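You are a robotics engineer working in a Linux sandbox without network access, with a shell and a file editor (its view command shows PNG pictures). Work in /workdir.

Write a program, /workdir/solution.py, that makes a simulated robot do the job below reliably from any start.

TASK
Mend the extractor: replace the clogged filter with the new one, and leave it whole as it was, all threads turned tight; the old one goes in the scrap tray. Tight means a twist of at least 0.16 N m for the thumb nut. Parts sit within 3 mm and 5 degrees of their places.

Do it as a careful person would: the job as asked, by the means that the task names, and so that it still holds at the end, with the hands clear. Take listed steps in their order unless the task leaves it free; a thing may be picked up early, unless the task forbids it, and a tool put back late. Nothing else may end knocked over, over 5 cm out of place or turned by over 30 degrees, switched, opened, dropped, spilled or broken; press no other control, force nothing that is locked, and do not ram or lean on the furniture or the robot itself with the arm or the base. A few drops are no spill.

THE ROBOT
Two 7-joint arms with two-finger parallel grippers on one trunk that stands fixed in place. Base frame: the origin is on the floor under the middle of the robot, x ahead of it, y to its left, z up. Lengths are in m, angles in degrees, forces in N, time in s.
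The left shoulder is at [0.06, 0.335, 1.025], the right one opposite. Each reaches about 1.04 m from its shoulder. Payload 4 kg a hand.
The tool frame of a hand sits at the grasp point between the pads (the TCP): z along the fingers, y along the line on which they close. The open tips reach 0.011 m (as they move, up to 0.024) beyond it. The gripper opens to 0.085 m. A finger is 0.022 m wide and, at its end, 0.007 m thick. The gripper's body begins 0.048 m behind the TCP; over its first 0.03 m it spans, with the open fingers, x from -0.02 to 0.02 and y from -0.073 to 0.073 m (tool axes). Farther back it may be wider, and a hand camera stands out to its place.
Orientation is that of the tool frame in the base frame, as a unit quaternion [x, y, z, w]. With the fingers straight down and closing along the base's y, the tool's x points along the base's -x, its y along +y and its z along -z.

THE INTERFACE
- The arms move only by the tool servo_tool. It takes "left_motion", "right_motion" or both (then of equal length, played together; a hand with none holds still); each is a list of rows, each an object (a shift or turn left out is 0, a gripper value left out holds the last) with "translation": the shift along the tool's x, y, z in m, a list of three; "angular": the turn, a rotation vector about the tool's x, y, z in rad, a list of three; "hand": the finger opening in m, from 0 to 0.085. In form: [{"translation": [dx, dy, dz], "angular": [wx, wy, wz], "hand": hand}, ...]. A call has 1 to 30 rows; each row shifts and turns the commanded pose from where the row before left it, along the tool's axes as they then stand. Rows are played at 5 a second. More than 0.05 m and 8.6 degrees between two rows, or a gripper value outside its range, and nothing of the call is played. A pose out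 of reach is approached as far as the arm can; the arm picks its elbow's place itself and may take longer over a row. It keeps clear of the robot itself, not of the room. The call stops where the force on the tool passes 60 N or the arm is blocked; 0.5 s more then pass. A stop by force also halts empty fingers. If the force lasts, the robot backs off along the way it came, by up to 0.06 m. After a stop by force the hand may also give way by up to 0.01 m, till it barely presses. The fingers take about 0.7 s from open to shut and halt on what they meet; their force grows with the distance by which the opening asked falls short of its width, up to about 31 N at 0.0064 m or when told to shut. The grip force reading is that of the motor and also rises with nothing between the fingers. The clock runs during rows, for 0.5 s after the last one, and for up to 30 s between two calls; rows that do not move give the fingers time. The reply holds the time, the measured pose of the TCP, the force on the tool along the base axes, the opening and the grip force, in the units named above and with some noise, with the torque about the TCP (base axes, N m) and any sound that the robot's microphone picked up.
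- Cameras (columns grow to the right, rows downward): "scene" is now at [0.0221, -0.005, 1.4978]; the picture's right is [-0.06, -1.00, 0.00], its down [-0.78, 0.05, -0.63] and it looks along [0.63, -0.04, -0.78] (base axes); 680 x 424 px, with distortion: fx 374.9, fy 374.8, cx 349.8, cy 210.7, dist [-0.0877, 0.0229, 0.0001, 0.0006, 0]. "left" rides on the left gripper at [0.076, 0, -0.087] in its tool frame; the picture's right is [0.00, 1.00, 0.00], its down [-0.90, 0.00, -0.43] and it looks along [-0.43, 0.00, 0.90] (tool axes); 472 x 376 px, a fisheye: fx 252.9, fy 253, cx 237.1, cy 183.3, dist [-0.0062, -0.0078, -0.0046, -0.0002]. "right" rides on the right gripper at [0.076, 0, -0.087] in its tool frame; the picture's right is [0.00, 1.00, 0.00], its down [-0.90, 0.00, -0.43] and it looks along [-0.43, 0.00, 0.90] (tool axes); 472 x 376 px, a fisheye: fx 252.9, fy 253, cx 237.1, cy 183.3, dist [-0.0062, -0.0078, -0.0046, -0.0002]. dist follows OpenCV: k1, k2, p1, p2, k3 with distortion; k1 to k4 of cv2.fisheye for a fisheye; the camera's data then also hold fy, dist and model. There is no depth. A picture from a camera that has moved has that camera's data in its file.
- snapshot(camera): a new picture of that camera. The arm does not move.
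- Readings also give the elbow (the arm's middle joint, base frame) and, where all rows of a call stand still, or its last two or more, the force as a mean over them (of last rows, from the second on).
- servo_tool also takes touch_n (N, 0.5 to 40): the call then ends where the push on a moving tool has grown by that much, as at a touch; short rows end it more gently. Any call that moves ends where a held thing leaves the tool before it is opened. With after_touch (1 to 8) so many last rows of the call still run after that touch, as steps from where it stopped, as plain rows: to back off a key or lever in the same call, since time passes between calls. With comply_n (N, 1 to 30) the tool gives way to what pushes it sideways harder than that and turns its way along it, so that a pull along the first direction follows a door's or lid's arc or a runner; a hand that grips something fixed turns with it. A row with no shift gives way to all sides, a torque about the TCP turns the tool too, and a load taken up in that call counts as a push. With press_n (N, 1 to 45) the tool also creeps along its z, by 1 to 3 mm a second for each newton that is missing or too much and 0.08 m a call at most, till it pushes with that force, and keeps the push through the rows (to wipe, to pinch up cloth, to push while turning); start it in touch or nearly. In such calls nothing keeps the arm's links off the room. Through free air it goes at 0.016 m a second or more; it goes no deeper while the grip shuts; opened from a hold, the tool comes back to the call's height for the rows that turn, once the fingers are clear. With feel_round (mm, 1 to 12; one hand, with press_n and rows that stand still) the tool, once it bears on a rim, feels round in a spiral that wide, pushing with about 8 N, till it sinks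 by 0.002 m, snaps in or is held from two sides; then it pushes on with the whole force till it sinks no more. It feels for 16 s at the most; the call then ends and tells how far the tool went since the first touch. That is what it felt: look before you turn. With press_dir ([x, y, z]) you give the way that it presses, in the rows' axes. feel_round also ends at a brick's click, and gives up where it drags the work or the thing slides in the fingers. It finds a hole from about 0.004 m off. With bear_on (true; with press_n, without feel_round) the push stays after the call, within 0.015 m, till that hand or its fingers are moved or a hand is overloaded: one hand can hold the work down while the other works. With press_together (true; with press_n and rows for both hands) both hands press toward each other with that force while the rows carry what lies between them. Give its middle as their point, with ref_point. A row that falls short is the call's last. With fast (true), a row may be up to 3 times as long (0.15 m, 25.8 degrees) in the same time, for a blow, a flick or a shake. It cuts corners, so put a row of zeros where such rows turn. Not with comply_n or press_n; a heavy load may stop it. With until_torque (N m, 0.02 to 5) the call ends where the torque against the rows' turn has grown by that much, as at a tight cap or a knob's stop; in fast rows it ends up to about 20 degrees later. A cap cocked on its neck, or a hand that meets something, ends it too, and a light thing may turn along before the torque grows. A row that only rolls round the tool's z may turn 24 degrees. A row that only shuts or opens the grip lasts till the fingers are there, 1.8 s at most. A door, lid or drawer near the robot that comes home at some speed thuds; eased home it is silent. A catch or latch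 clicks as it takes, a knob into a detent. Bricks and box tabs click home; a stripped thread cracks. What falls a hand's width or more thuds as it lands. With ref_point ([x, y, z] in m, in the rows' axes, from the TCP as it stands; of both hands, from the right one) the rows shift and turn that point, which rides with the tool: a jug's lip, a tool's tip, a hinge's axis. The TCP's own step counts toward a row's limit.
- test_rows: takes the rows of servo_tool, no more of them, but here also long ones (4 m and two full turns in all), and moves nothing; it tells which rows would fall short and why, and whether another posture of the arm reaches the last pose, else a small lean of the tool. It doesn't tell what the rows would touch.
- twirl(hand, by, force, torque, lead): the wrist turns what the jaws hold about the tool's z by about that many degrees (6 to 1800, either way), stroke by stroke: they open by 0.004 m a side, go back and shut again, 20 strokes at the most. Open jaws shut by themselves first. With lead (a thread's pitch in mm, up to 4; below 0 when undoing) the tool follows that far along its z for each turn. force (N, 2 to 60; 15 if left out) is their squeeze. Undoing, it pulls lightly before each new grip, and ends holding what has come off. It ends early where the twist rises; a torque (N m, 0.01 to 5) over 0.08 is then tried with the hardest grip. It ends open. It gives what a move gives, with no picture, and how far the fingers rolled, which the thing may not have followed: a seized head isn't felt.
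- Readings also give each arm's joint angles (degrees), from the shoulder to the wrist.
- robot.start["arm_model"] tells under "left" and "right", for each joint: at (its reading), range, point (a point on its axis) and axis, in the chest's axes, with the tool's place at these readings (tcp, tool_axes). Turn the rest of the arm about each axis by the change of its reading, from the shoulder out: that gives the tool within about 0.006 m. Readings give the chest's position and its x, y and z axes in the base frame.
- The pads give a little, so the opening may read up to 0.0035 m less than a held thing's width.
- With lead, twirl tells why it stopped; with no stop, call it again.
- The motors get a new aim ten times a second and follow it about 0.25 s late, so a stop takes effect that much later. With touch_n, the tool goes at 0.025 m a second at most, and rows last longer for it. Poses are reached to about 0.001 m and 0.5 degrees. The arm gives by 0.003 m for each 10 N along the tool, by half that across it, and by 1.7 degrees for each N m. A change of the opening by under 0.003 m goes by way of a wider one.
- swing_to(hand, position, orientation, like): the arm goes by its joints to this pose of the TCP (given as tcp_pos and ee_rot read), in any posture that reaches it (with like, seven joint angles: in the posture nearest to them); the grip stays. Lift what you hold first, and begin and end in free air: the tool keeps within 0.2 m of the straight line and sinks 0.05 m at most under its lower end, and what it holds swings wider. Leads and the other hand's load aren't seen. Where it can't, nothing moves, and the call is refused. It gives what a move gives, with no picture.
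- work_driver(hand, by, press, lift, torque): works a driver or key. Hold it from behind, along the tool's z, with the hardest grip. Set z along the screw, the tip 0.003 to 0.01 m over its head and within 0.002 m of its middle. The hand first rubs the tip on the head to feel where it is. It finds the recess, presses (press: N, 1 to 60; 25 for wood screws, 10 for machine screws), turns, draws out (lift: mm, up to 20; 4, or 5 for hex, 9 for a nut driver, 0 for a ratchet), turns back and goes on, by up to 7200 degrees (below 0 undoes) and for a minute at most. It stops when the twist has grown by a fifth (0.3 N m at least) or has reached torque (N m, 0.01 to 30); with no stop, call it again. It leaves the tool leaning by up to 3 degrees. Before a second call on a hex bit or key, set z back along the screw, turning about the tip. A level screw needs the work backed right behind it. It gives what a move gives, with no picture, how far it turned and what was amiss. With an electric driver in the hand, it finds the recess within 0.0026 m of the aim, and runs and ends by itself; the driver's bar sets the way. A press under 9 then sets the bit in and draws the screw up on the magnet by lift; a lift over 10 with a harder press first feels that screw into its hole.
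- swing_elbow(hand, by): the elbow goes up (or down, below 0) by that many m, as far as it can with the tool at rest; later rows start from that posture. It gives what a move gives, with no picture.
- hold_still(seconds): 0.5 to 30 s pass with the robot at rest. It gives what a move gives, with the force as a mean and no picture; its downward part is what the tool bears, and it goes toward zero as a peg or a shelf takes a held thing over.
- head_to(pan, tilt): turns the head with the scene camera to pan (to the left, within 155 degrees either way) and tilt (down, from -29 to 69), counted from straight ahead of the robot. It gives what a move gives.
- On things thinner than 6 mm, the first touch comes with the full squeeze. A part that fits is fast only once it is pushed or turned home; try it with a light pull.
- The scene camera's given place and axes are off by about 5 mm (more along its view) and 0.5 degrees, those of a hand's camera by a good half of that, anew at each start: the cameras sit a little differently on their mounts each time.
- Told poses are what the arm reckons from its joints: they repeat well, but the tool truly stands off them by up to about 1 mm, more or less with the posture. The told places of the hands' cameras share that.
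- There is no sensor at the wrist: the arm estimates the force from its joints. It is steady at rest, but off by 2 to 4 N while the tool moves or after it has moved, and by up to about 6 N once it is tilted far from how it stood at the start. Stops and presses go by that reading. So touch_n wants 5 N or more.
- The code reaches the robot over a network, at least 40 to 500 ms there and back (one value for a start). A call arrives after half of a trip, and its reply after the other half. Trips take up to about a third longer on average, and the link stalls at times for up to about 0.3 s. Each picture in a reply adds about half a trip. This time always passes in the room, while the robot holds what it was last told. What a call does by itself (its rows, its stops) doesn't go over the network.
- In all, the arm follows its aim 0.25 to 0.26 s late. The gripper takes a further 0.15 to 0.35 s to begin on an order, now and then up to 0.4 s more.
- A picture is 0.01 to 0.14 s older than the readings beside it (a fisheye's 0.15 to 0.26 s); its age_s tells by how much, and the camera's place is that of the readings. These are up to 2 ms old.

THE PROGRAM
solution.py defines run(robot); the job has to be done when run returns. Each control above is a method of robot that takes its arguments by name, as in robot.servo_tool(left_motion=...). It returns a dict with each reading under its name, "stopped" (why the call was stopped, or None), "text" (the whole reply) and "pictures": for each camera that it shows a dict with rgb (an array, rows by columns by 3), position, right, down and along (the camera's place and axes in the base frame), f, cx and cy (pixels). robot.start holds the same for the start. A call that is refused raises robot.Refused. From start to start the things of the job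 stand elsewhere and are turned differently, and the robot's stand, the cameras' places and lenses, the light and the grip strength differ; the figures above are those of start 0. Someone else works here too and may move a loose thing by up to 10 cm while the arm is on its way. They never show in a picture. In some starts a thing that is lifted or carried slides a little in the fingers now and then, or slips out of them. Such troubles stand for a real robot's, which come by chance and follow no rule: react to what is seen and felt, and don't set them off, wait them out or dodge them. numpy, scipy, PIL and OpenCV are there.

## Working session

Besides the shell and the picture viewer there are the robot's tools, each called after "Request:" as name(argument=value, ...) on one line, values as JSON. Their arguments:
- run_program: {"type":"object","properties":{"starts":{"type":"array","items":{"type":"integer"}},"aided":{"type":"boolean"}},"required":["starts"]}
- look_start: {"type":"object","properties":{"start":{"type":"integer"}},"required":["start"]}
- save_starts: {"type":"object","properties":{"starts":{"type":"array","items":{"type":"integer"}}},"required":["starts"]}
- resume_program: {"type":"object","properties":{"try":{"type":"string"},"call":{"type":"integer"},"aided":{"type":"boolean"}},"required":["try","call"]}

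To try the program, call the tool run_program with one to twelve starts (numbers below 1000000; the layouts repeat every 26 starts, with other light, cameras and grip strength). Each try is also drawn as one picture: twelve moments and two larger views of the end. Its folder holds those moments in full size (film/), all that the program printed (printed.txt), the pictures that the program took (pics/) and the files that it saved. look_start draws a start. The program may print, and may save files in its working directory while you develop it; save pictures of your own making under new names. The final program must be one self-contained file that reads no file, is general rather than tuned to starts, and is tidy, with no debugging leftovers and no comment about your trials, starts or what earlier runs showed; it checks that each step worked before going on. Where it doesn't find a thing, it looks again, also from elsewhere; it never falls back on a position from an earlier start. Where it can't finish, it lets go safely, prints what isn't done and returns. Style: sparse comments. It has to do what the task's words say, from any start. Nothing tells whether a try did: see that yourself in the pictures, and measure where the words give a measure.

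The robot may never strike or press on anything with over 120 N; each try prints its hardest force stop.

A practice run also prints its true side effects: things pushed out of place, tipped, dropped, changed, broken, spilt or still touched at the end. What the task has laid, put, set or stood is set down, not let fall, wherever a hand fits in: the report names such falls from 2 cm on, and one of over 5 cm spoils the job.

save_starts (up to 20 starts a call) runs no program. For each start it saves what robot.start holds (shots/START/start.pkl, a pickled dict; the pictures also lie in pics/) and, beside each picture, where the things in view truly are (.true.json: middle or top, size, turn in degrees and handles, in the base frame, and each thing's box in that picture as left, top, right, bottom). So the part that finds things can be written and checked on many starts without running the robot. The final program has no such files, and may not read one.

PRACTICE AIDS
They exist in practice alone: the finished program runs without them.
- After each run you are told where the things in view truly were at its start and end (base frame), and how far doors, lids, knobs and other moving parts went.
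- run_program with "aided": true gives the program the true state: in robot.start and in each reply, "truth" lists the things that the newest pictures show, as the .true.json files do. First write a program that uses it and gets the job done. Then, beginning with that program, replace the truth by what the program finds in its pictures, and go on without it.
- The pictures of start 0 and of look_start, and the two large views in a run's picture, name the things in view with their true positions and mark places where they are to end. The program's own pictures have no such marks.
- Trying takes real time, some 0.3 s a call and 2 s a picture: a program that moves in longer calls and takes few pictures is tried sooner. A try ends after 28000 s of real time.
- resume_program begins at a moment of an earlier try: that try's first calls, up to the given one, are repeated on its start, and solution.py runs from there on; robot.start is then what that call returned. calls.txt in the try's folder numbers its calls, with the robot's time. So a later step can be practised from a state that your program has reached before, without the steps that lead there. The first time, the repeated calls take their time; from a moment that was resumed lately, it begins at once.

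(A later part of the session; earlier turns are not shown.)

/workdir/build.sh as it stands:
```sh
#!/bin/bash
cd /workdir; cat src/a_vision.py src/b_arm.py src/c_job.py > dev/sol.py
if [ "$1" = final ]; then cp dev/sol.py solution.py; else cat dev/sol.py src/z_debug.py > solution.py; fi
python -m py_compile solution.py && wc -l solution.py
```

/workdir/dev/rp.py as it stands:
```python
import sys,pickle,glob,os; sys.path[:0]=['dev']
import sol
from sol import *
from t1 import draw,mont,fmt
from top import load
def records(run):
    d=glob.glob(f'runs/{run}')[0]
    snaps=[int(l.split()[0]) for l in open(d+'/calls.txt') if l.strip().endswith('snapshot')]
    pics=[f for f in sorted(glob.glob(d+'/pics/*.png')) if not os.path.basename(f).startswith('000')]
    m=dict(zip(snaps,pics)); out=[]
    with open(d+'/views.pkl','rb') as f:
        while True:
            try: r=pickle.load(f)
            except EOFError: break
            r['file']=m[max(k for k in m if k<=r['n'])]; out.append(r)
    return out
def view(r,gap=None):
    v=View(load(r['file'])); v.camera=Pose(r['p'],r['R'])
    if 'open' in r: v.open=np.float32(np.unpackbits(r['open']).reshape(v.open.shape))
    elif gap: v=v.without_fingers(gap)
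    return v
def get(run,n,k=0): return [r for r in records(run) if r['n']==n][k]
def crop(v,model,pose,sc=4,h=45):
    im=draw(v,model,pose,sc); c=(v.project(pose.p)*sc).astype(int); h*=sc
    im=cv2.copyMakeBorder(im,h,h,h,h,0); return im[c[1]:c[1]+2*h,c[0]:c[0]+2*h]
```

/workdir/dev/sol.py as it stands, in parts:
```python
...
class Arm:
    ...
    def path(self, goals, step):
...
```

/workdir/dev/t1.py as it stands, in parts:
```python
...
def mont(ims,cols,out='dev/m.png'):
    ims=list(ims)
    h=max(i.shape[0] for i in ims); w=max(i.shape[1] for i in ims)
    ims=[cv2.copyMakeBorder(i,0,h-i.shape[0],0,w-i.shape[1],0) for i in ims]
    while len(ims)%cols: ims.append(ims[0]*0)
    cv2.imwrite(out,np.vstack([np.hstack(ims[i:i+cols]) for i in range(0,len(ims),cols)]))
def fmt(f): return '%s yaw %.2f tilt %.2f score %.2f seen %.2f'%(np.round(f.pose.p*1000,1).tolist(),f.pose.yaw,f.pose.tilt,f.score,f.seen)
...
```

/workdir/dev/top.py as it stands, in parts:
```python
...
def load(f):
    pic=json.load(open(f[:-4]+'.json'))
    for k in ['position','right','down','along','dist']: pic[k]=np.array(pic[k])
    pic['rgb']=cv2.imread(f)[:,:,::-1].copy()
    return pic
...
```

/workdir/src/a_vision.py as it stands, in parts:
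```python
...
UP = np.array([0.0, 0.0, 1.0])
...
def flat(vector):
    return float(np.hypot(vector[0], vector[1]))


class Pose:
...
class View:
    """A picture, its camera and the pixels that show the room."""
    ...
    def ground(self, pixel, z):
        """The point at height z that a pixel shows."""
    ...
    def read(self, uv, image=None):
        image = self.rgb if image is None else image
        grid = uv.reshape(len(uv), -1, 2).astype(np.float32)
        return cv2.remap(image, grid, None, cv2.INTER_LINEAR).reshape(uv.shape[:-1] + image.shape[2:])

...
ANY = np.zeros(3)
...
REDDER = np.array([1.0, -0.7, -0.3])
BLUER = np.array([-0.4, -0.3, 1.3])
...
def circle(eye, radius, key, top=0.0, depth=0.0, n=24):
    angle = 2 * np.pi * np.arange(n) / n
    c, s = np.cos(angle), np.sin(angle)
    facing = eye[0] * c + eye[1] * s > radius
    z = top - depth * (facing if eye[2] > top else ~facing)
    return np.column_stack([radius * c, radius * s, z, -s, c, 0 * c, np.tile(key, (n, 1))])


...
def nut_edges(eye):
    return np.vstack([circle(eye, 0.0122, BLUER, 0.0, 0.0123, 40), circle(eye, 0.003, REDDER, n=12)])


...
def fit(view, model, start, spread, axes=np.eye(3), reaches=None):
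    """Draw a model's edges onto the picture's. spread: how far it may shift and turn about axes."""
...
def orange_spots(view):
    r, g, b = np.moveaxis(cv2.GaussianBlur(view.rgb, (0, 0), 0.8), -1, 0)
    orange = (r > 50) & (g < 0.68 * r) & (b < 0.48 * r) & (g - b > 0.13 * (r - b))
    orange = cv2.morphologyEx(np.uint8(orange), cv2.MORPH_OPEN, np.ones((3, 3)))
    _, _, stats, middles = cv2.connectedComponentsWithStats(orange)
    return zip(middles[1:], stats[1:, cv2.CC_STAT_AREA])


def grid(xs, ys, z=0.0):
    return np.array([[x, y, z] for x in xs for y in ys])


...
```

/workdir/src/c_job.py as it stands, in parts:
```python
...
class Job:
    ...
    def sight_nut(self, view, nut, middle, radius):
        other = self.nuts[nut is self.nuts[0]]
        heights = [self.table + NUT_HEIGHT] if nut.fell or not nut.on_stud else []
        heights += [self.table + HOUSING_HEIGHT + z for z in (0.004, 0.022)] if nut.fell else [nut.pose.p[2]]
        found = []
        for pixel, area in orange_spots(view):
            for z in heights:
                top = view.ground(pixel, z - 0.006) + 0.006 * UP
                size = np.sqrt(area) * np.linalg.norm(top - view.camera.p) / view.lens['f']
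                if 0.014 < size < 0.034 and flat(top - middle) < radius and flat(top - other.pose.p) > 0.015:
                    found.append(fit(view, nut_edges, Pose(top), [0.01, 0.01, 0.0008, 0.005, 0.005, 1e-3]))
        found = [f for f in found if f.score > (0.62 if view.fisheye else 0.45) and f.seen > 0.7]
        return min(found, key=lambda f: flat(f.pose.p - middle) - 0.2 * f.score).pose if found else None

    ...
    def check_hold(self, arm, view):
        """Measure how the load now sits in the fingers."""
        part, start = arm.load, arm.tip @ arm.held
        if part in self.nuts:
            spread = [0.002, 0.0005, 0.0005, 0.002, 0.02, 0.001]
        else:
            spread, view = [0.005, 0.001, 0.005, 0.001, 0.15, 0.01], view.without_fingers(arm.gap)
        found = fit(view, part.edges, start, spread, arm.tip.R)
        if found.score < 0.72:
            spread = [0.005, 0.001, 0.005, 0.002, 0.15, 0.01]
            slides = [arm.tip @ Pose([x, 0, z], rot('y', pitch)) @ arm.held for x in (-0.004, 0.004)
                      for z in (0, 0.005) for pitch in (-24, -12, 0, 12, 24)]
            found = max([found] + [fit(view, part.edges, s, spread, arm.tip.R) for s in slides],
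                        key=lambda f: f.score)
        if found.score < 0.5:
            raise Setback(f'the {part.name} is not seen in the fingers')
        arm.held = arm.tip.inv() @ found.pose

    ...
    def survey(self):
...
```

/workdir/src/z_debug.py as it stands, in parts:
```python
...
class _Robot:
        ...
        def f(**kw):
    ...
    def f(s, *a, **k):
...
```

```bash
cd /workdir; cat > /tmp/a.py <<'E'
import sys; sys.path[:0]=['dev']
from rp import *
def M(key): return lambda eye: np.vstack([circle(eye, 0.0122, key, 0.0, 0.0123, 40), circle(eye, 0.003, REDDER, n=12)])
K=[-REDDER,BLUER,ANY,np.array([-.7,.1,.9]),np.array([-.55,-.1,1.1])]
for run in ('012_start3','012_start16','012_start0','011_start0'):
  for r in records(run):
    if r['part']=='thumb nut':
        v=view(r); p=Pose(*r['last']) if 'last' in r else Pose(*r['tip'])@Pose(*r['held'])
        for px,area in orange_spots(v):
            top=v.ground(px,p.p[2]-.006)+.006*UP
            if flat(top-p.p)<.012 and area>100:
                F=[fit(v,M(k),Pose(top),[0.01, 0.01, 0.0008, 0.005, 0.005, 1e-3]) for k in K]
                print(run,r['n'],'last' in r,*['%.2f %.1f %.1f|'%(f.score,*(1000*(f.pose.p-F[2].pose.p)[:2])) for f in F])
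        if run[-2:]!='t0': break
E
python /tmp/a.py
```

```text
012_start3 27 True 0.50 0.1 -0.1| 0.69 0.1 0.0| 0.83 0.0 0.0| 0.52 0.0 -0.0| 0.56 0.0 -0.0|
012_start16 28 True 0.55 0.0 -0.1| 0.86 0.0 0.1| 0.89 0.0 0.0| 0.59 0.0 0.0| 0.68 -0.0 0.0|
012_start0 28 True 0.86 -0.1 0.1| 0.70 0.0 0.1| 0.88 0.0 0.0| 0.76 -0.0 0.1| 0.72 0.0 0.1|
012_start0 32 True 0.90 0.1 -0.0| 0.84 0.1 0.0| 0.84 0.0 0.0| 0.88 0.1 0.0| 0.86 0.1 -0.0|
012_start0 39 True 0.91 0.2 -0.0| 0.85 0.0 -0.0| 0.86 0.0 0.0| 0.89 0.1 -0.0| 0.87 0.1 -0.0|
012_start0 46 True 0.90 0.1 -0.0| 0.86 0.1 -0.0| 0.83 0.0 0.0| 0.90 0.0 -0.0| 0.88 0.1 -0.0|
012_start0 52 True 0.78 0.1 -0.0| 0.63 0.1 -0.0| 0.83 0.0 0.0| 0.74 0.1 -0.0| 0.69 0.1 -0.0|
012_start0 58 False 0.81 0.0 -0.0| 0.73 -0.1 -0.0| 0.77 0.0 0.0| 0.81 -0.1 -0.0| 0.78 -0.1 0.0|
012_start0 62 False 0.06 3.1 -5.1| 0.10 0.1 -0.1| 0.18 0.0 0.0| 0.03 0.0 0.0| 0.08 0.0 -0.0|
012_start0 70 True 0.93 0.1 0.2| 0.92 0.3 0.1| 0.87 0.0 0.0| 0.94 0.2 0.1| 0.94 0.2 0.1|
012_start0 77 True 0.92 -0.0 -0.1| 0.93 0.0 -0.1| 0.91 0.0 0.0| 0.94 -0.0 -0.1| 0.93 0.0 -0.1|
012_start0 81 True 0.91 -0.0 -0.2| 0.51 0.1 -0.4| 0.87 0.0 0.0| 0.71 0.1 -0.0| 0.64 0.1 -0.0|
012_start0 86 True 0.91 -0.1 0.0| 0.55 0.2 0.2| 0.87 0.0 0.0| 0.78 -0.0 -0.0| 0.65 0.1 0.1|
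012_start0 92 True 0.94 -0.1 0.1| 0.57 0.2 0.2| 0.83 0.0 0.0| 0.78 0.1 0.2| 0.66 0.1 0.2|
012_start0 100 True 0.92 -0.0 0.1| 0.63 -0.0 0.1| 0.86 0.0 0.0| 0.72 0.0 0.0| 0.67 0.0 0.0|
012_start0 106 False 0.86 -0.0 0.0| 0.79 0.2 0.0| 0.81 0.0 0.0| 0.87 0.1 0.0| 0.82 0.1 0.0|
012_start0 109 False 0.67 -0.0 -0.3| 0.84 0.0 -0.0| 0.85 0.0 0.0| 0.82 0.0 -0.1| 0.83 0.0 -0.1|
012_start0 117 True 0.93 0.2 -0.2| 0.87 0.2 -0.0| 0.89 0.0 0.0| 0.93 0.2 -0.0| 0.91 0.2 -0.0|
011_start0 29 True 0.87 -0.0 0.1| 0.71 -0.0 0.1| 0.87 0.0 0.0| 0.77 -0.0 0.1| 0.73 -0.0 0.1|
011_start0 36 True 0.88 0.1 -0.0| 0.82 0.2 0.0| 0.81 0.0 0.0| 0.87 0.1 -0.0| 0.85 0.1 -0.0|
011_start0 48 True 0.89 0.2 0.1| 0.84 0.3 0.1| 0.82 0.0 0.0| 0.87 0.2 0.1| 0.86 0.2 0.1|
011_start0 59 True 0.91 0.1 -0.0| 0.86 0.2 0.0| 0.84 0.0 0.0| 0.90 0.1 -0.0| 0.88 0.2 0.0|
011_start0 67 True 0.81 0.0 0.1| 0.67 0.1 0.1| 0.86 0.0 0.0| 0.76 0.0 0.0| 0.71 0.0 0.0|
011_start0 73 False 0.85 -0.0 -0.0| 0.75 0.1 0.0| 0.82 0.0 0.0| 0.83 0.1 -0.0| 0.79 0.1 -0.0|
011_start0 76 False 0.77 0.1 0.1| 0.79 -0.1 0.1| 0.81 0.0 0.0| 0.82 -0.0 0.0| 0.81 -0.0 0.1|
011_start0 83 False 0.26 0.1 0.2| 0.44 -0.1 0.1| 0.50 0.0 0.0| 0.38 -0.0 0.1| 0.39 -0.1 0.1|
011_start0 92 True 0.85 0.2 0.1| 0.90 0.1 -0.0| 0.94 0.0 0.0| 0.91 0.1 0.0| 0.91 0.1 0.0|
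011_start0 100 True 0.89 0.0 -0.0| 0.88 -0.0 -0.1| 0.89 0.0 0.0| 0.89 0.0 -0.1| 0.89 0.0 -0.1|
011_start0 106 True 0.93 0.0 -0.0| 0.54 0.1 0.1| 0.87 0.0 0.0| 0.70 0.1 0.1| 0.62 0.1 0.1|
011_start0 119 True 0.91 0.1 0.1| 0.65 0.1 0.1| 0.86 0.0 0.0| 0.84 0.1 0.0| 0.74 0.1 0.1|
011_start0 131 True 0.90 0.1 0.1| 0.70 0.2 0.3| 0.88 0.0 0.0| 0.80 0.1 0.0| 0.76 0.2 0.1|
011_start0 142 True 0.88 -0.1 0.1| 0.64 -0.2 0.2| 0.82 0.0 0.0| 0.82 -0.2 0.1| 0.69 -0.2 0.2|
011_start0 150 False 0.81 0.1 0.0| 0.66 0.0 -0.1| 0.74 0.0 0.0| 0.75 0.1 -0.0| 0.70 0.1 -0.1|
011_start0 155 False 0.81 0.1 0.3| 0.77 0.2 -0.1| 0.85 0.0 0.0| 0.82 0.1 0.0| 0.79 0.2 -0.0|
011_start0 164 True 0.91 0.2 -0.2| 0.79 0.4 0.1| 0.87 0.0 0.0| 0.91 0.2 -0.0| 0.86 0.3 0.0|
```

```bash
cd /workdir; sed -i 's/circle(eye, 0.0122, BLUER, 0.0/circle(eye, 0.0122, ANY, 0.0/; /^BLUER/d' src/a_vision.py; ./build.sh; grep 'hold ' runs/012_start0/log.txt | cut -c1-170; cat > /tmp/a.py <<'E'
import sys,json; sys.path[:0]=['dev']
from rp import *
class Fake:
    Refused=RuntimeError
ims=[]
for n in (58,62,106,109):
    r=get('012_start0',n); v=view(r); p=Pose(*r['tip'])@Pose(*r['held']); f=fit(v,nut_edges,p,[0.002, 0.0005, 0.0005, 0.002, 0.02, 0.001],r['tip'][1]); print(fmt(f)); ims.append(crop(v,nut_edges,f.pose,4,55))
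mont(ims,4)
for i in range(26):
    r=Fake(); r.start=pickle.load(open(f'shots/{i}/start.pkl','rb')); j=Job(r)
    v=View(r.start['pictures']['scene']); j.overview=lambda pan=0: v
    T=json.load(open(glob.glob(f'shots/{i}/pics/*scene*.true.json')[0])); T=T if isinstance(T,list) else T.get('things',T); T={t['name']:np.array(t['centre']) for t in T if 'centre' in t}
    try: j.survey()
    except Setback: print(i,'fail',j.guard.pose is not None,j.new.pose is not None); continue
    e=j.guard.pose.p-T['filter guard']+.008*UP
    print(i,np.round(e*1000),np.round((j.new.pose.p-T['new filter']-e)*1000),np.round((j.tray.pose.p-T['scrap tray']-.015*UP-e)*1000) if 'scrap tray' in T else '')
E
python /tmp/a.py
```

```text
1314 solution.py
 189.7 #58   hold thumb nut change [0.3, 0.2, 0.2] [-0.0, 0.4, -0.0] 0.78 1 [646.7, 119.4, 888.3] y-20.0 t0.3 ERR [-0.3, 0.4, 0.3] true yaw -96.0 tilt 0
 200.0 #62   hold thumb nut change [-1.3, 0.1, 1.5] [0.0, -0.2, -0.0] 0.67 21 [531.8, 136.9, 791.3] y119.7 t0.3 ERR [0.8, 0.9, -1.7] true yaw 43.0 tilt 0
 354.9 #106   hold thumb nut change [-0.2, 0.1, -0.0] [-0.0, 0.1, -0.0] 0.85 1 [647.8, -28.2, 888.2] y19.8 t0.5 ERR [-0.2, -0.2, -0.8] true yaw -113.0 tilt 0
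 361.5 #109   hold thumb nut change [-0.7, 0.0, 0.7] [0.0, 1.0, -0.0] 0.68 21 [604.1, -96.8, 792.6] y-89.7 t1.0 ERR [0.1, -0.8, -1.4] true yaw 137.0 tilt 0
 396.6 #130   hold guard change [0.1, -0.1, -0.4] [0.0, 0.0, 0.0] 0.83 1 [647.5, 45.1, 872.4] y90.3 t0.0 ERR [-0.5, 0.1, 0.4] true yaw -90.0 tilt 0
 402.0 #133   hold guard change [-0.0, -0.0, -0.0] [0.0, 0.1, 0.0] 0.88 1 [492.6, -48.5, 779.2] y90.2 t0.1 ERR [-0.4, -0.5, 0.2] true yaw -90.0 tilt 0
 446.8 #160   hold clogged filter change [0.2, -0.0, 0.1] [0.0, 0.0, 0.0] 0.89 1 [648.0, 46.4, 872.8] y90.3 t0.0 ERR [-0.0, 0.4, -0.2] true yaw -89.0 tilt 0
 456.6 #166   hold clogged filter change [-0.1, -0.0, -0.3] [0.0, -0.6, -0.3] 0.91 1 [614.0, 272.9, 790.8] y94.2 t0.5 ERR [1.0, 0.9, -0.2] true yaw -86.0 tilt 0
[646.8, 119.4, 888.3] yaw -20.04 tilt 0.18 score 0.76 seen 1.00
[532.4, 136.0, 792.7] yaw 119.74 tilt 0.13 score 0.88 seen 1.00
[647.8, -28.3, 888.2] yaw 19.81 tilt 0.52 score 0.80 seen 1.00
[604.1, -96.1, 793.3] yaw -89.68 tilt 0.29 score 0.84 seen 1.00
0 [-5.  7.  2.] [ 3. -1. -2.] [ 2.  2. -4.]
1 [7. 4. 5.] [ 4.  0. -1.] [ 1.  1. -3.]
2 [-7.  6.  4.] [ 3.  1. -2.] [ 3.  2. -3.]
3 [ 6. -7. -3.] [ 4.  1. -2.] [ 2. -1. -2.]
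4 [-6. -0.  3.] [ 4. -1. -0.] [ 1.  1. -2.]
5 [-5. 14.  6.] [ 1.  1. -2.] [ 3.  2. -4.]
6 [-4.  3. -6.] [ 3.  1. -3.] [ 2.  2. -2.]
7 [11. -1.  1.] [ 4. -1.  0.] 
8 [-2. -5. -3.] [ 2. -1. -1.] [ 0.  0. -1.]
9 [2. 2. 6.] [ 2.  0. -3.] [ 2.  0. -1.]
10 [-1.  8. -1.] [ 2.  1. -2.] [ 2.  1. -2.]
11 [-10.  -6.   8.] [ 4.  0. -0.] [-0.  1. -2.]
12 [3. 1. 2.] [ 2.  0. -1.] [ 2. -0. -1.]
13 [ 5.  5. 12.] [-1.  1. -2.] [ 5.  3. -2.]
14 [-5.  7.  0.] [-0.  2. -3.] [18.  3. -1.]
15 [-1.  8.  3.] [ 2.  0. -2.] [ 3.  2. -3.]
16 [9. 2. 4.] [ 1.  1. -2.] [ 3.  2. -2.]
17 fail True True
18 [-5.  8. -0.] [ 2.  1. -3.] [ 3.  0. -3.]
19 [ 3.  1. 11.] [ 2. -1. -1.] [ 3.  2. -4.]
20 [-10.  -1.   6.] [ 5. -1. -2.] [-1.  0. -2.]
21 [-5.  5.  2.] [ 2.  1. -2.] [ 4.  2. -3.]
22 [ 1.  0. -1.] [ 4.  0. -1.] [ 2.  0. -1.]
23 [-0.  2.  5.] [ 2. -0. -1.] [ 1.  3. -4.]
24 [ 9. 13.  4.] [ 2.  2. -2.] [ 3.  2. -3.]
25 [-17.  -4.  -5.] [ 0. -2. -2.] [ 3.  0. -3.]
```

View /workdir/dev/m.png

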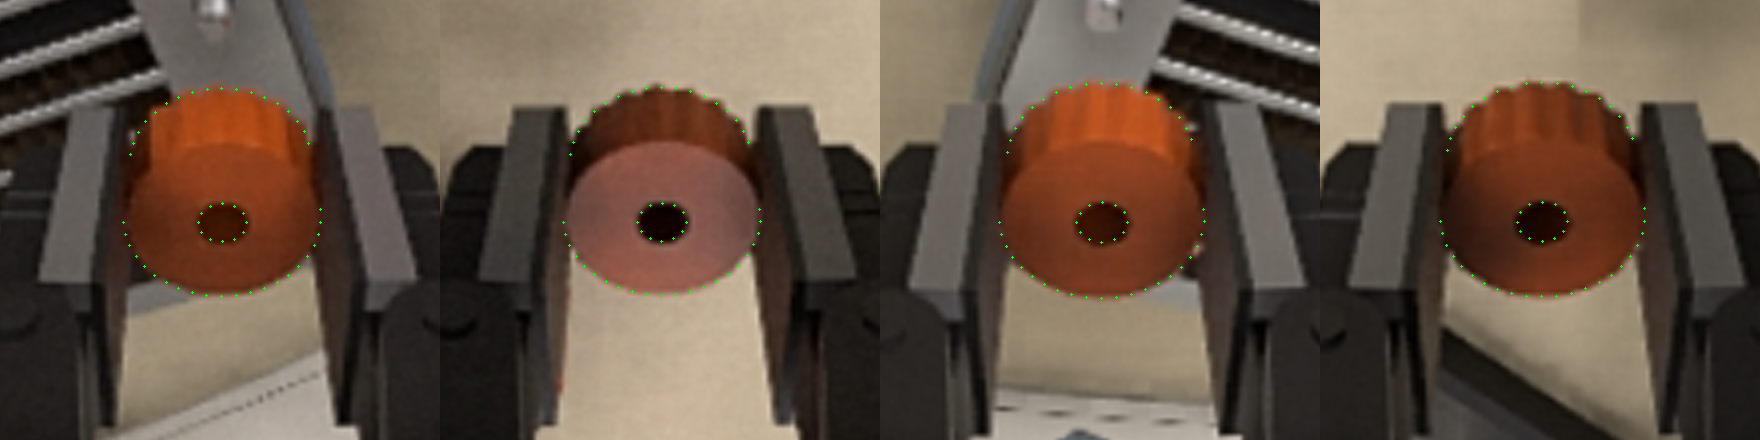

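```bash
cd /workdir; python - <<'E'
p='src/a_vision.py'; s=open(p).read()
s=s.replace("circle(eye, 0.003, REDDER, n=12)","circle(eye, 0.003, ANY, n=12)")
open(p,'w').write(s)
p='src/c_job.py'; s=open(p).read()
s=s.replace('''                if 0.014 < size < 0.034 and flat(top - middle) < radius and flat(top - other.pose.p) > 0.015:
                    found.append(fit(view, nut_edges, Pose(top), [0.01, 0.01, 0.0008, 0.005, 0.005, 1e-3]))
        found = [f for f in found if f.score > (0.62 if view.fisheye else 0.45) and f.seen > 0.7]
''','''                if 0.008 < size < 0.034 and flat(top - middle) < radius and flat(top - other.pose.p) > 0.018:
                    found += [fit(view, nut_edges, Pose(top + shift), [0.01, 0.01, 0.0008, 0.005, 0.005, 1e-3])
                              for shift in grid((-0.005, 0, 0.005), (-0.005, 0, 0.005))]
        found = [f for f in found if f.score > 0.62 and f.seen > 0.7]
''')
s=s.replace('''            found = max([found] + [fit(view, part.edges, s, spread, arm.tip.R) for s in slides],
                        key=lambda f: f.score)
''','''            slid = max((fit(view, part.edges, s, spread, arm.tip.R) for s in slides), key=lambda f: f.score)
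            found = slid if slid.score > found.score + 0.06 else found
''')
open(p,'w').write(s)
E
./build.sh
```

```text
1315 solution.py
```

Request:
run_program(starts=[0,3,16,22], aided=true)

```text
start 0: the program ran to its end; ended at 1637 s after 742 calls; force stops 0; side effects: none; picture: runs/013_start0/film.png
truly, at the start (base frame, m): new filter middle [0.57, -0.232, 0.752], turned 46.0 degrees; filter guard middle [0.648, 0.045, 0.83], turned -90.0 degrees; thumb nut middle [0.648, 0.118, 0.831], turned -90.0 degrees; thumb nut middle [0.648, -0.028, 0.831], turned -90.0 degrees; clogged filter middle [0.648, 0.045, 0.804], turned -90.0 degrees; scrap top [0.607, 0.272, 0.744], turned -86.0 degrees; scrap tray middle [0.607, 0.272, 0.755], turned -86.0 degrees; pink mailer left inner wall middle [0.598, -0.39, 0.741], turned to -0.0 degrees (shut 90.0, open 0.0); fume extractor middle [0.648, 0.045, 0.787], turned -90.0 degrees; pink mailer left front ear middle [0.52, -0.459, 0.741], turned to -0.0 degrees (shut 90.0, open 0.0); pink mailer left wall top middle [0.598, -0.42, 0.741], turned to -0.0 degrees (shut 90.0, open 0.0)
truly, at the end (base frame, m): new filter middle [0.662, 0.045, 0.819], turned 91.0 degrees; filter guard middle [0.493, -0.048, 0.752], turned -90.0 degrees; thumb nut middle [0.532, 0.136, 0.749], turned 44.0 degrees; thumb nut middle [0.605, -0.096, 0.749], turned 135.0 degrees; clogged filter middle [0.596, 0.271, 0.756], turned -86.0 degrees; scrap top [0.607, 0.272, 0.744], turned -86.0 degrees; pink mailer left front ear middle [0.52, -0.459, 0.741], turned to -0.0 degrees (shut 90.0, open 0.0); green lead middle [0.523, 0.522, 0.742]; pink mailer left inner wall middle [0.598, -0.39, 0.741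], turned to -0.0 degrees (shut 90.0, open 0.0); pink mailer left wall top middle [0.598, -0.42, 0.741], turned to -0.0 degrees (shut 90.0, open 0.0); pink mailer left outer wall middle [0.598, -0.451, 0.741], turned to -0.0 degrees (shut 90.0, open 0.0); pink mailer front wall middle [0.519, -0.565, 0.741], turned to 0.0 degrees (shut 90.0, open 0.0); scrap tray middle [0.607, 0.272, 0.755], turned -86.0 degrees; red lead middle [0.623, 0.522, 0.742]; pink mailer middle [0.598, -0.565, 0.741], turned -90.0 degrees; green plug middle [0.501, 0.644, 0.746], turned -86.0 degrees
truly, parts that move: pink mailer left inner wall turns from 90 (shut) to 0 (open) degrees: -0 at the start, -0 to -0 on the way, -0 at the end; pink mailer left front ear turns from 90 (shut) to 0 (open) degrees: -0 at the start, -0 to -0 on the way, -0 at the end; pink mailer left wall top turns from 90 (shut) to 0 (open) degrees: -0 at the start, -0 to -0 on the way, -0 at the end; pink mailer left outer wall turns from 90 (shut) to 0 (open) degrees: -0 at the start, -0 to -0 on the way, -0 at the end; pink mailer front wall turns from 90 (shut) to 0 (open) degrees: 0 at the start, 0 to 0 on the way, 0 at the end; pink mailer left back ear turns from 90 (shut) to 0 (open) degrees: 0 at the start, 0 to 0 on the way, 0 at the end; pink mailer right front ear turns from 90 (shut) to 0 (open) degrees: -0 at the start, -0 to -0 on the way, -0 at the end; pink mailer left lid wing turns from 90 (shut) to 0 (open) degrees: 0 at the start, 0 to 0 on the way, 0 at the end
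Done: find the parts.
Done: calibrate the left camera.
Done: calibrate the right camera.
Done: take off the left thumb nut.
Done: take off the right thumb nut.
Done: take off the guard.
Done: put the clogged filter in the scrap tray.
Trying to fit the new filter: the new filter is held too awkwardly
Trying to fit the new filter: the new filter does not go into its place
Trying to fit the new filter: the new filter does not go into its place
Trying to fit the new filter: the extractor is not to be seen
Trying to fit the new filter: the new filter is not to be seen
Trying to fit the new filter: the new filter is not to be seen
Not done: could not fit the new filter; the later steps are left undone too.
Done: clear the left hand.
Done: clear the right hand.

start 3: the program ran to its end; ended at 1107 s after 479 calls; force stops 0; side effects: none; picture: runs/013_start3/film.png
truly, at the start (base frame, m): new filter middle [0.611, -0.206, 0.752], turned 24.0 degrees; filter guard middle [0.698, -0.005, 0.83], turned -90.0 degrees; thumb nut middle [0.698, 0.068, 0.831], turned -90.0 degrees; thumb nut middle [0.698, -0.078, 0.831], turned -90.0 degrees; clogged filter middle [0.698, -0.005, 0.804], turned -90.0 degrees; scrap top [0.651, 0.186, 0.744], turned -82.0 degrees; scrap tray middle [0.651, 0.186, 0.755], turned -82.0 degrees; pink mailer left inner wall middle [0.648, -0.44, 0.741], turned to -0.0 degrees (shut 90.0, open 0.0); pink mailer left front ear middle [0.57, -0.51, 0.741], turned to -0.0 degrees (shut 90.0, open 0.0); pink mailer left wall top middle [0.648, -0.47, 0.741], turned to -0.0 degrees (shut 90.0, open 0.0); green lead middle [0.573, 0.472, 0.742]; pink mailer left outer wall middle [0.648, -0.501, 0.741], turned to -0.0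 degrees (shut 90.0, open 0.0); fume extractor middle [0.698, -0.005, 0.787], turned -90.0 degrees; red lead middle [0.673, 0.472, 0.742]
truly, at the end (base frame, m): new filter middle [0.697, -0.006, 0.804], turned 91.0 degrees; filter guard middle [0.697, -0.005, 0.83], turned -90.0 degrees; thumb nut middle [0.696, 0.068, 0.831], turned -17.0 degrees; thumb nut middle [0.697, -0.078, 0.831], turned -38.0 degrees; clogged filter middle [0.64, 0.183, 0.756], turned -82.0 degrees; scrap top [0.651, 0.186, 0.744], turned -82.0 degrees; green lead middle [0.573, 0.472, 0.742]; pink mailer left front ear middle [0.57, -0.51, 0.741], turned to -0.0 degrees (shut 90.0, open 0.0); green plug middle [0.551, 0.594, 0.746], turned -86.0 degrees; pink mailer left inner wall middle [0.648, -0.44, 0.741], turned to -0.0 degrees (shut 90.0, open 0.0); pink mailer left wall top middle [0.648, -0.47, 0.741], turned to -0.0 degrees (shut 90.0, open 0.0); pink mailer left outer wall middle [0.648, -0.501, 0.741], turned to -0.0 degrees (shut 90.0, open 0.0); green plug middle [0.595, 0.594, 0.746], turned -98.0 degrees; pink mailer front wall middle [0.569, -0.615, 0.741], turned to 0.0 degrees (shut 90.0, open 0.0); red lead middle [0.673, 0.472, 0.742]; red plug middle [0.651, 0.594, 0.746], turned -82.0 degrees
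truly, parts that move: pink mailer left inner wall turns from 90 (shut) to 0 (open) degrees: -0 at the start, -0 to -0 on the way, -0 at the end; pink mailer left front ear turns from 90 (shut) to 0 (open) degrees: -0 at the start, -0 to -0 on the way, -0 at the end; pink mailer left wall top turns from 90 (shut) to 0 (open) degrees: -0 at the start, -0 to -0 on the way, -0 at the end; pink mailer left outer wall turns from 90 (shut) to 0 (open) degrees: -0 at the start, -0 to -0 on the way, -0 at the end; pink mailer front wall turns from 90 (shut) to 0 (open) degrees: 0 at the start, 0 to 0 on the way, 0 at the end; pink mailer left back ear turns from 90 (shut) to 0 (open) degrees: 0 at the start, 0 to 0 on the way, 0 at the end; pink mailer left lid wing turns from 90 (shut) to 0 (open) degrees: 0 at the start, 0 to 0 on the way, 0 at the end
Done: find the parts.
Done: calibrate the right camera.
Done: calibrate the left camera.
Done: take off the left thumb nut.
Done: take off the right thumb nut.
Done: take off the guard.
Done: put the clogged filter in the scrap tray.
Done: fit the new filter.
Done: fit the guard.
Done: fit and tighten the right thumb nut.
Done: fit and tighten the left thumb nut.
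Done: clear the left hand.
Done: clear the right hand.

start 16: the program ran to its end; ended at 1177 s after 456 calls; force stops 0; side effects: none; picture: runs/013_start16/film.png
truly, at the start (base frame, m): new filter middle [0.714, -0.141, 0.752], turned 9.0 degrees; filter guard middle [0.698, 0.095, 0.83], turned -90.0 degrees; thumb nut middle [0.698, 0.168, 0.831], turned -90.0 degrees; thumb nut middle [0.698, 0.022, 0.831], turned -90.0 degrees; clogged filter middle [0.698, 0.095, 0.804], turned -90.0 degrees; scrap top [0.635, 0.276, 0.744], turned -91.0 degrees; scrap tray middle [0.635, 0.276, 0.755], turned -91.0 degrees; fume extractor middle [0.698, 0.095, 0.787], turned -90.0 degrees; pink mailer left inner wall middle [0.648, -0.34, 0.741], turned to -0.0 degrees (shut 90.0, open 0.0); pink mailer left wall top middle [0.648, -0.37, 0.741], turned to -0.0 degrees (shut 90.0, open 0.0); pink mailer left front ear middle [0.57, -0.41, 0.741], turned to -0.0 degrees (shut 90.0, open 0.0); pink mailer left outer wall middle [0.648, -0.401, 0.741], turned to -0.0 degrees (shut 90.0, open 0.0); green lead middle [0.573, 0.572, 0.742]; pink mailer left back ear middle [0.726, -0.41, 0.741], turned to 0.0 degrees (shut 90.0, open 0.0)
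truly, at the end (base frame, m): new filter middle [0.697, 0.095, 0.804], turned 89.0 degrees; filter guard middle [0.697, 0.095, 0.83], turned -91.0 degrees; thumb nut middle [0.698, 0.168, 0.831], turned -19.0 degrees; thumb nut middle [0.696, 0.022, 0.831], turned 165.0 degrees; clogged filter middle [0.623, 0.276, 0.756], turned -91.0 degrees; scrap top [0.635, 0.276, 0.744], turned -91.0 degrees; pink mailer left front ear middle [0.57, -0.41, 0.741], turned to -0.0 degrees (shut 90.0, open 0.0); pink mailer front wall middle [0.569, -0.515, 0.741], turned to 0.0 degrees (shut 90.0, open 0.0); pink mailer left outer wall middle [0.648, -0.401, 0.741], turned to -0.0 degrees (shut 90.0, open 0.0); green lead middle [0.573, 0.572, 0.742]; pink mailer left wall top middle [0.648, -0.37, 0.741], turned to -0.0 degrees (shut 90.0, open 0.0); pink mailer left inner wall middle [0.648, -0.34, 0.741], turned to -0.0 degrees (shut 90.0, open 0.0); scrap tray middle [0.635, 0.276, 0.755], turned -91.0 degrees; pink mailer middle [0.648, -0.515, 0.741], turned -90.0 degrees; pink mailer right front ear middle [0.57, -0.621, 0.741], turned to -0.0 degrees (shut 90.0, open 0.0); red lead middle [0.673, 0.572, 0.742]
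truly, parts that move: pink mailer left inner wall turns from 90 (shut) to 0 (open) degrees: -0 at the start, -0 to -0 on the way, -0 at the end; pink mailer left wall top turns from 90 (shut) to 0 (open) degrees: -0 at the start, -0 to -0 on the way, -0 at the end; pink mailer left front ear turns from 90 (shut) to 0 (open) degrees: -0 at the start, -0 to -0 on the way, -0 at the end; pink mailer left outer wall turns from 90 (shut) to 0 (open) degrees: -0 at the start, -0 to -0 on the way, -0 at the end; pink mailer left back ear turns from 90 (shut) to 0 (open) degrees: 0 at the start, 0 to 0 on the way, 0 at the end; pink mailer front wall turns from 90 (shut) to 0 (open) degrees: 0 at the start, 0 to 0 on the way, 0 at the end; pink mailer right front ear turns from 90 (shut) to 0 (open) degrees: -0 at the start, -0 to -0 on the way, -0 at the end; pink mailer left lid wing turns from 90 (shut) to 0 (open) degrees: 0 at the start, 0 to 0 on the way, 0 at the end
Done: find the parts.
Done: calibrate the left camera.
Done: calibrate the right camera.
Done: take off the left thumb nut.
Done: take off the right thumb nut.
Done: take off the guard.
Done: put the clogged filter in the scrap tray.
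Done: fit the new filter.
Done: fit the guard.
Done: fit and tighten the right thumb nut.
Done: fit and tighten the left thumb nut.
Done: clear the left hand.
Done: clear the right hand.

start 22: the program ran to its end; ended at 718 s after 372 calls; force stops 0; side effects: none; picture: runs/013_start22/film.png
truly, at the start (base frame, m): new filter middle [0.759, -0.212, 0.752], turned 140.0 degrees; filter guard middle [0.698, 0.045, 0.83], turned -90.0 degrees; thumb nut middle [0.698, 0.118, 0.831], turned -90.0 degrees; thumb nut middle [0.698, -0.028, 0.831], turned -90.0 degrees; clogged filter middle [0.698, 0.045, 0.804], turned -90.0 degrees; scrap top [0.72, 0.242, 0.744], turned -101.0 degrees; pink mailer left inner wall middle [0.648, -0.39, 0.741], turned to -0.0 degrees (shut 90.0, open 0.0); pink mailer left wall top middle [0.648, -0.42, 0.741], turned to -0.0 degrees (shut 90.0, open 0.0); pink mailer left front ear middle [0.57, -0.46, 0.741], turned to -0.0 degrees (shut 90.0, open 0.0); pink mailer left outer wall middle [0.648, -0.451, 0.741], turned to -0.0 degrees (shut 90.0, open 0.0); fume extractor middle [0.698, 0.045, 0.787], turned -90.0 degrees; scrap tray middle [0.72, 0.242, 0.755], turned -101.0 degrees
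truly, at the end (base frame, m): new filter middle [0.526, -0.303, 0.752], turned -90.0 degrees; filter guard middle [0.59, -0.153, 0.752], turned -90.0 degrees; thumb nut middle [0.582, 0.142, 0.749], turned 43.0 degrees; thumb nut middle [0.582, -0.026, 0.749], turned 92.0 degrees; clogged filter middle [0.708, 0.244, 0.756], turned -101.0 degrees; scrap top [0.72, 0.242, 0.744], turned -101.0 degrees; pink mailer left front ear middle [0.57, -0.46, 0.741], turned to -0.0 degrees (shut 90.0, open 0.0); green lead middle [0.573, 0.522, 0.742]; pink mailer front wall middle [0.569, -0.565, 0.741], turned to 0.0 degrees (shut 90.0, open 0.0); pink mailer left inner wall middle [0.648, -0.39, 0.741], turned to -0.0 degrees (shut 90.0, open 0.0); pink mailer left wall top middle [0.648, -0.42, 0.741], turned to -0.0 degrees (shut 90.0, open 0.0); pink mailer left outer wall middle [0.648, -0.451, 0.741], turned to -0.0 degrees (shut 90.0, open 0.0); green plug middle [0.551, 0.644, 0.746], turned -86.0 degrees; red lead middle [0.673, 0.522, 0.742]; pink mailer middle [0.648, -0.565, 0.741], turned -90.0 degrees; pink mailer right front ear middle [0.57, -0.671, 0.741], turned to -0.0 degrees (shut 90.0, open 0.0)
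truly, parts that move: pink mailer left inner wall turns from 90 (shut) to 0 (open) degrees: -0 at the start, -0 to -0 on the way, -0 at the end; pink mailer left wall top turns from 90 (shut) to 0 (open) degrees: -0 at the start, -0 to -0 on the way, -0 at the end; pink mailer left front ear turns from 90 (shut) to 0 (open) degrees: -0 at the start, -0 to -0 on the way, -0 at the end; pink mailer left outer wall turns from 90 (shut) to 0 (open) degrees: -0 at the start, -0 to -0 on the way, -0 at the end; pink mailer front wall turns from 90 (shut) to 0 (open) degrees: 0 at the start, 0 to 0 on the way, 0 at the end; pink mailer right front ear turns from 90 (shut) to 0 (open) degrees: -0 at the start, -0 to -0 on the way, -0 at the end; pink mailer left back ear turns from 90 (shut) to 0 (open) degrees: 0 at the start, 0 to 0 on the way, 0 at the end; pink mailer left lid wing turns from 90 (shut) to 0 (open) degrees: 0 at the start, 0 to 0 on the way, 0 at the end
Done: find the parts.
Done: calibrate the left camera.
Done: calibrate the right camera.
Done: take off the left thumb nut.
Done: take off the right thumb nut.
Done: take off the guard.
Done: put the clogged filter in the scrap tray.
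Trying to fit the new filter: the fingers did not close on the new filter
Trying to fit the new filter: the fingers did not close on the new filter
Trying to fit the new filter: the new filter is held too awkwardly
Trying to fit the new filter: the new filter is no longer there
Trying to fit the new filter: the new filter is no longer there
Trying to fit the new filter: the new filter is no longer there
Trying to fit the new filter: the new filter is no longer there
Not done: could not fit the new filter; the later steps are left undone too.
Done: clear the left hand.
Done: clear the right hand.
```

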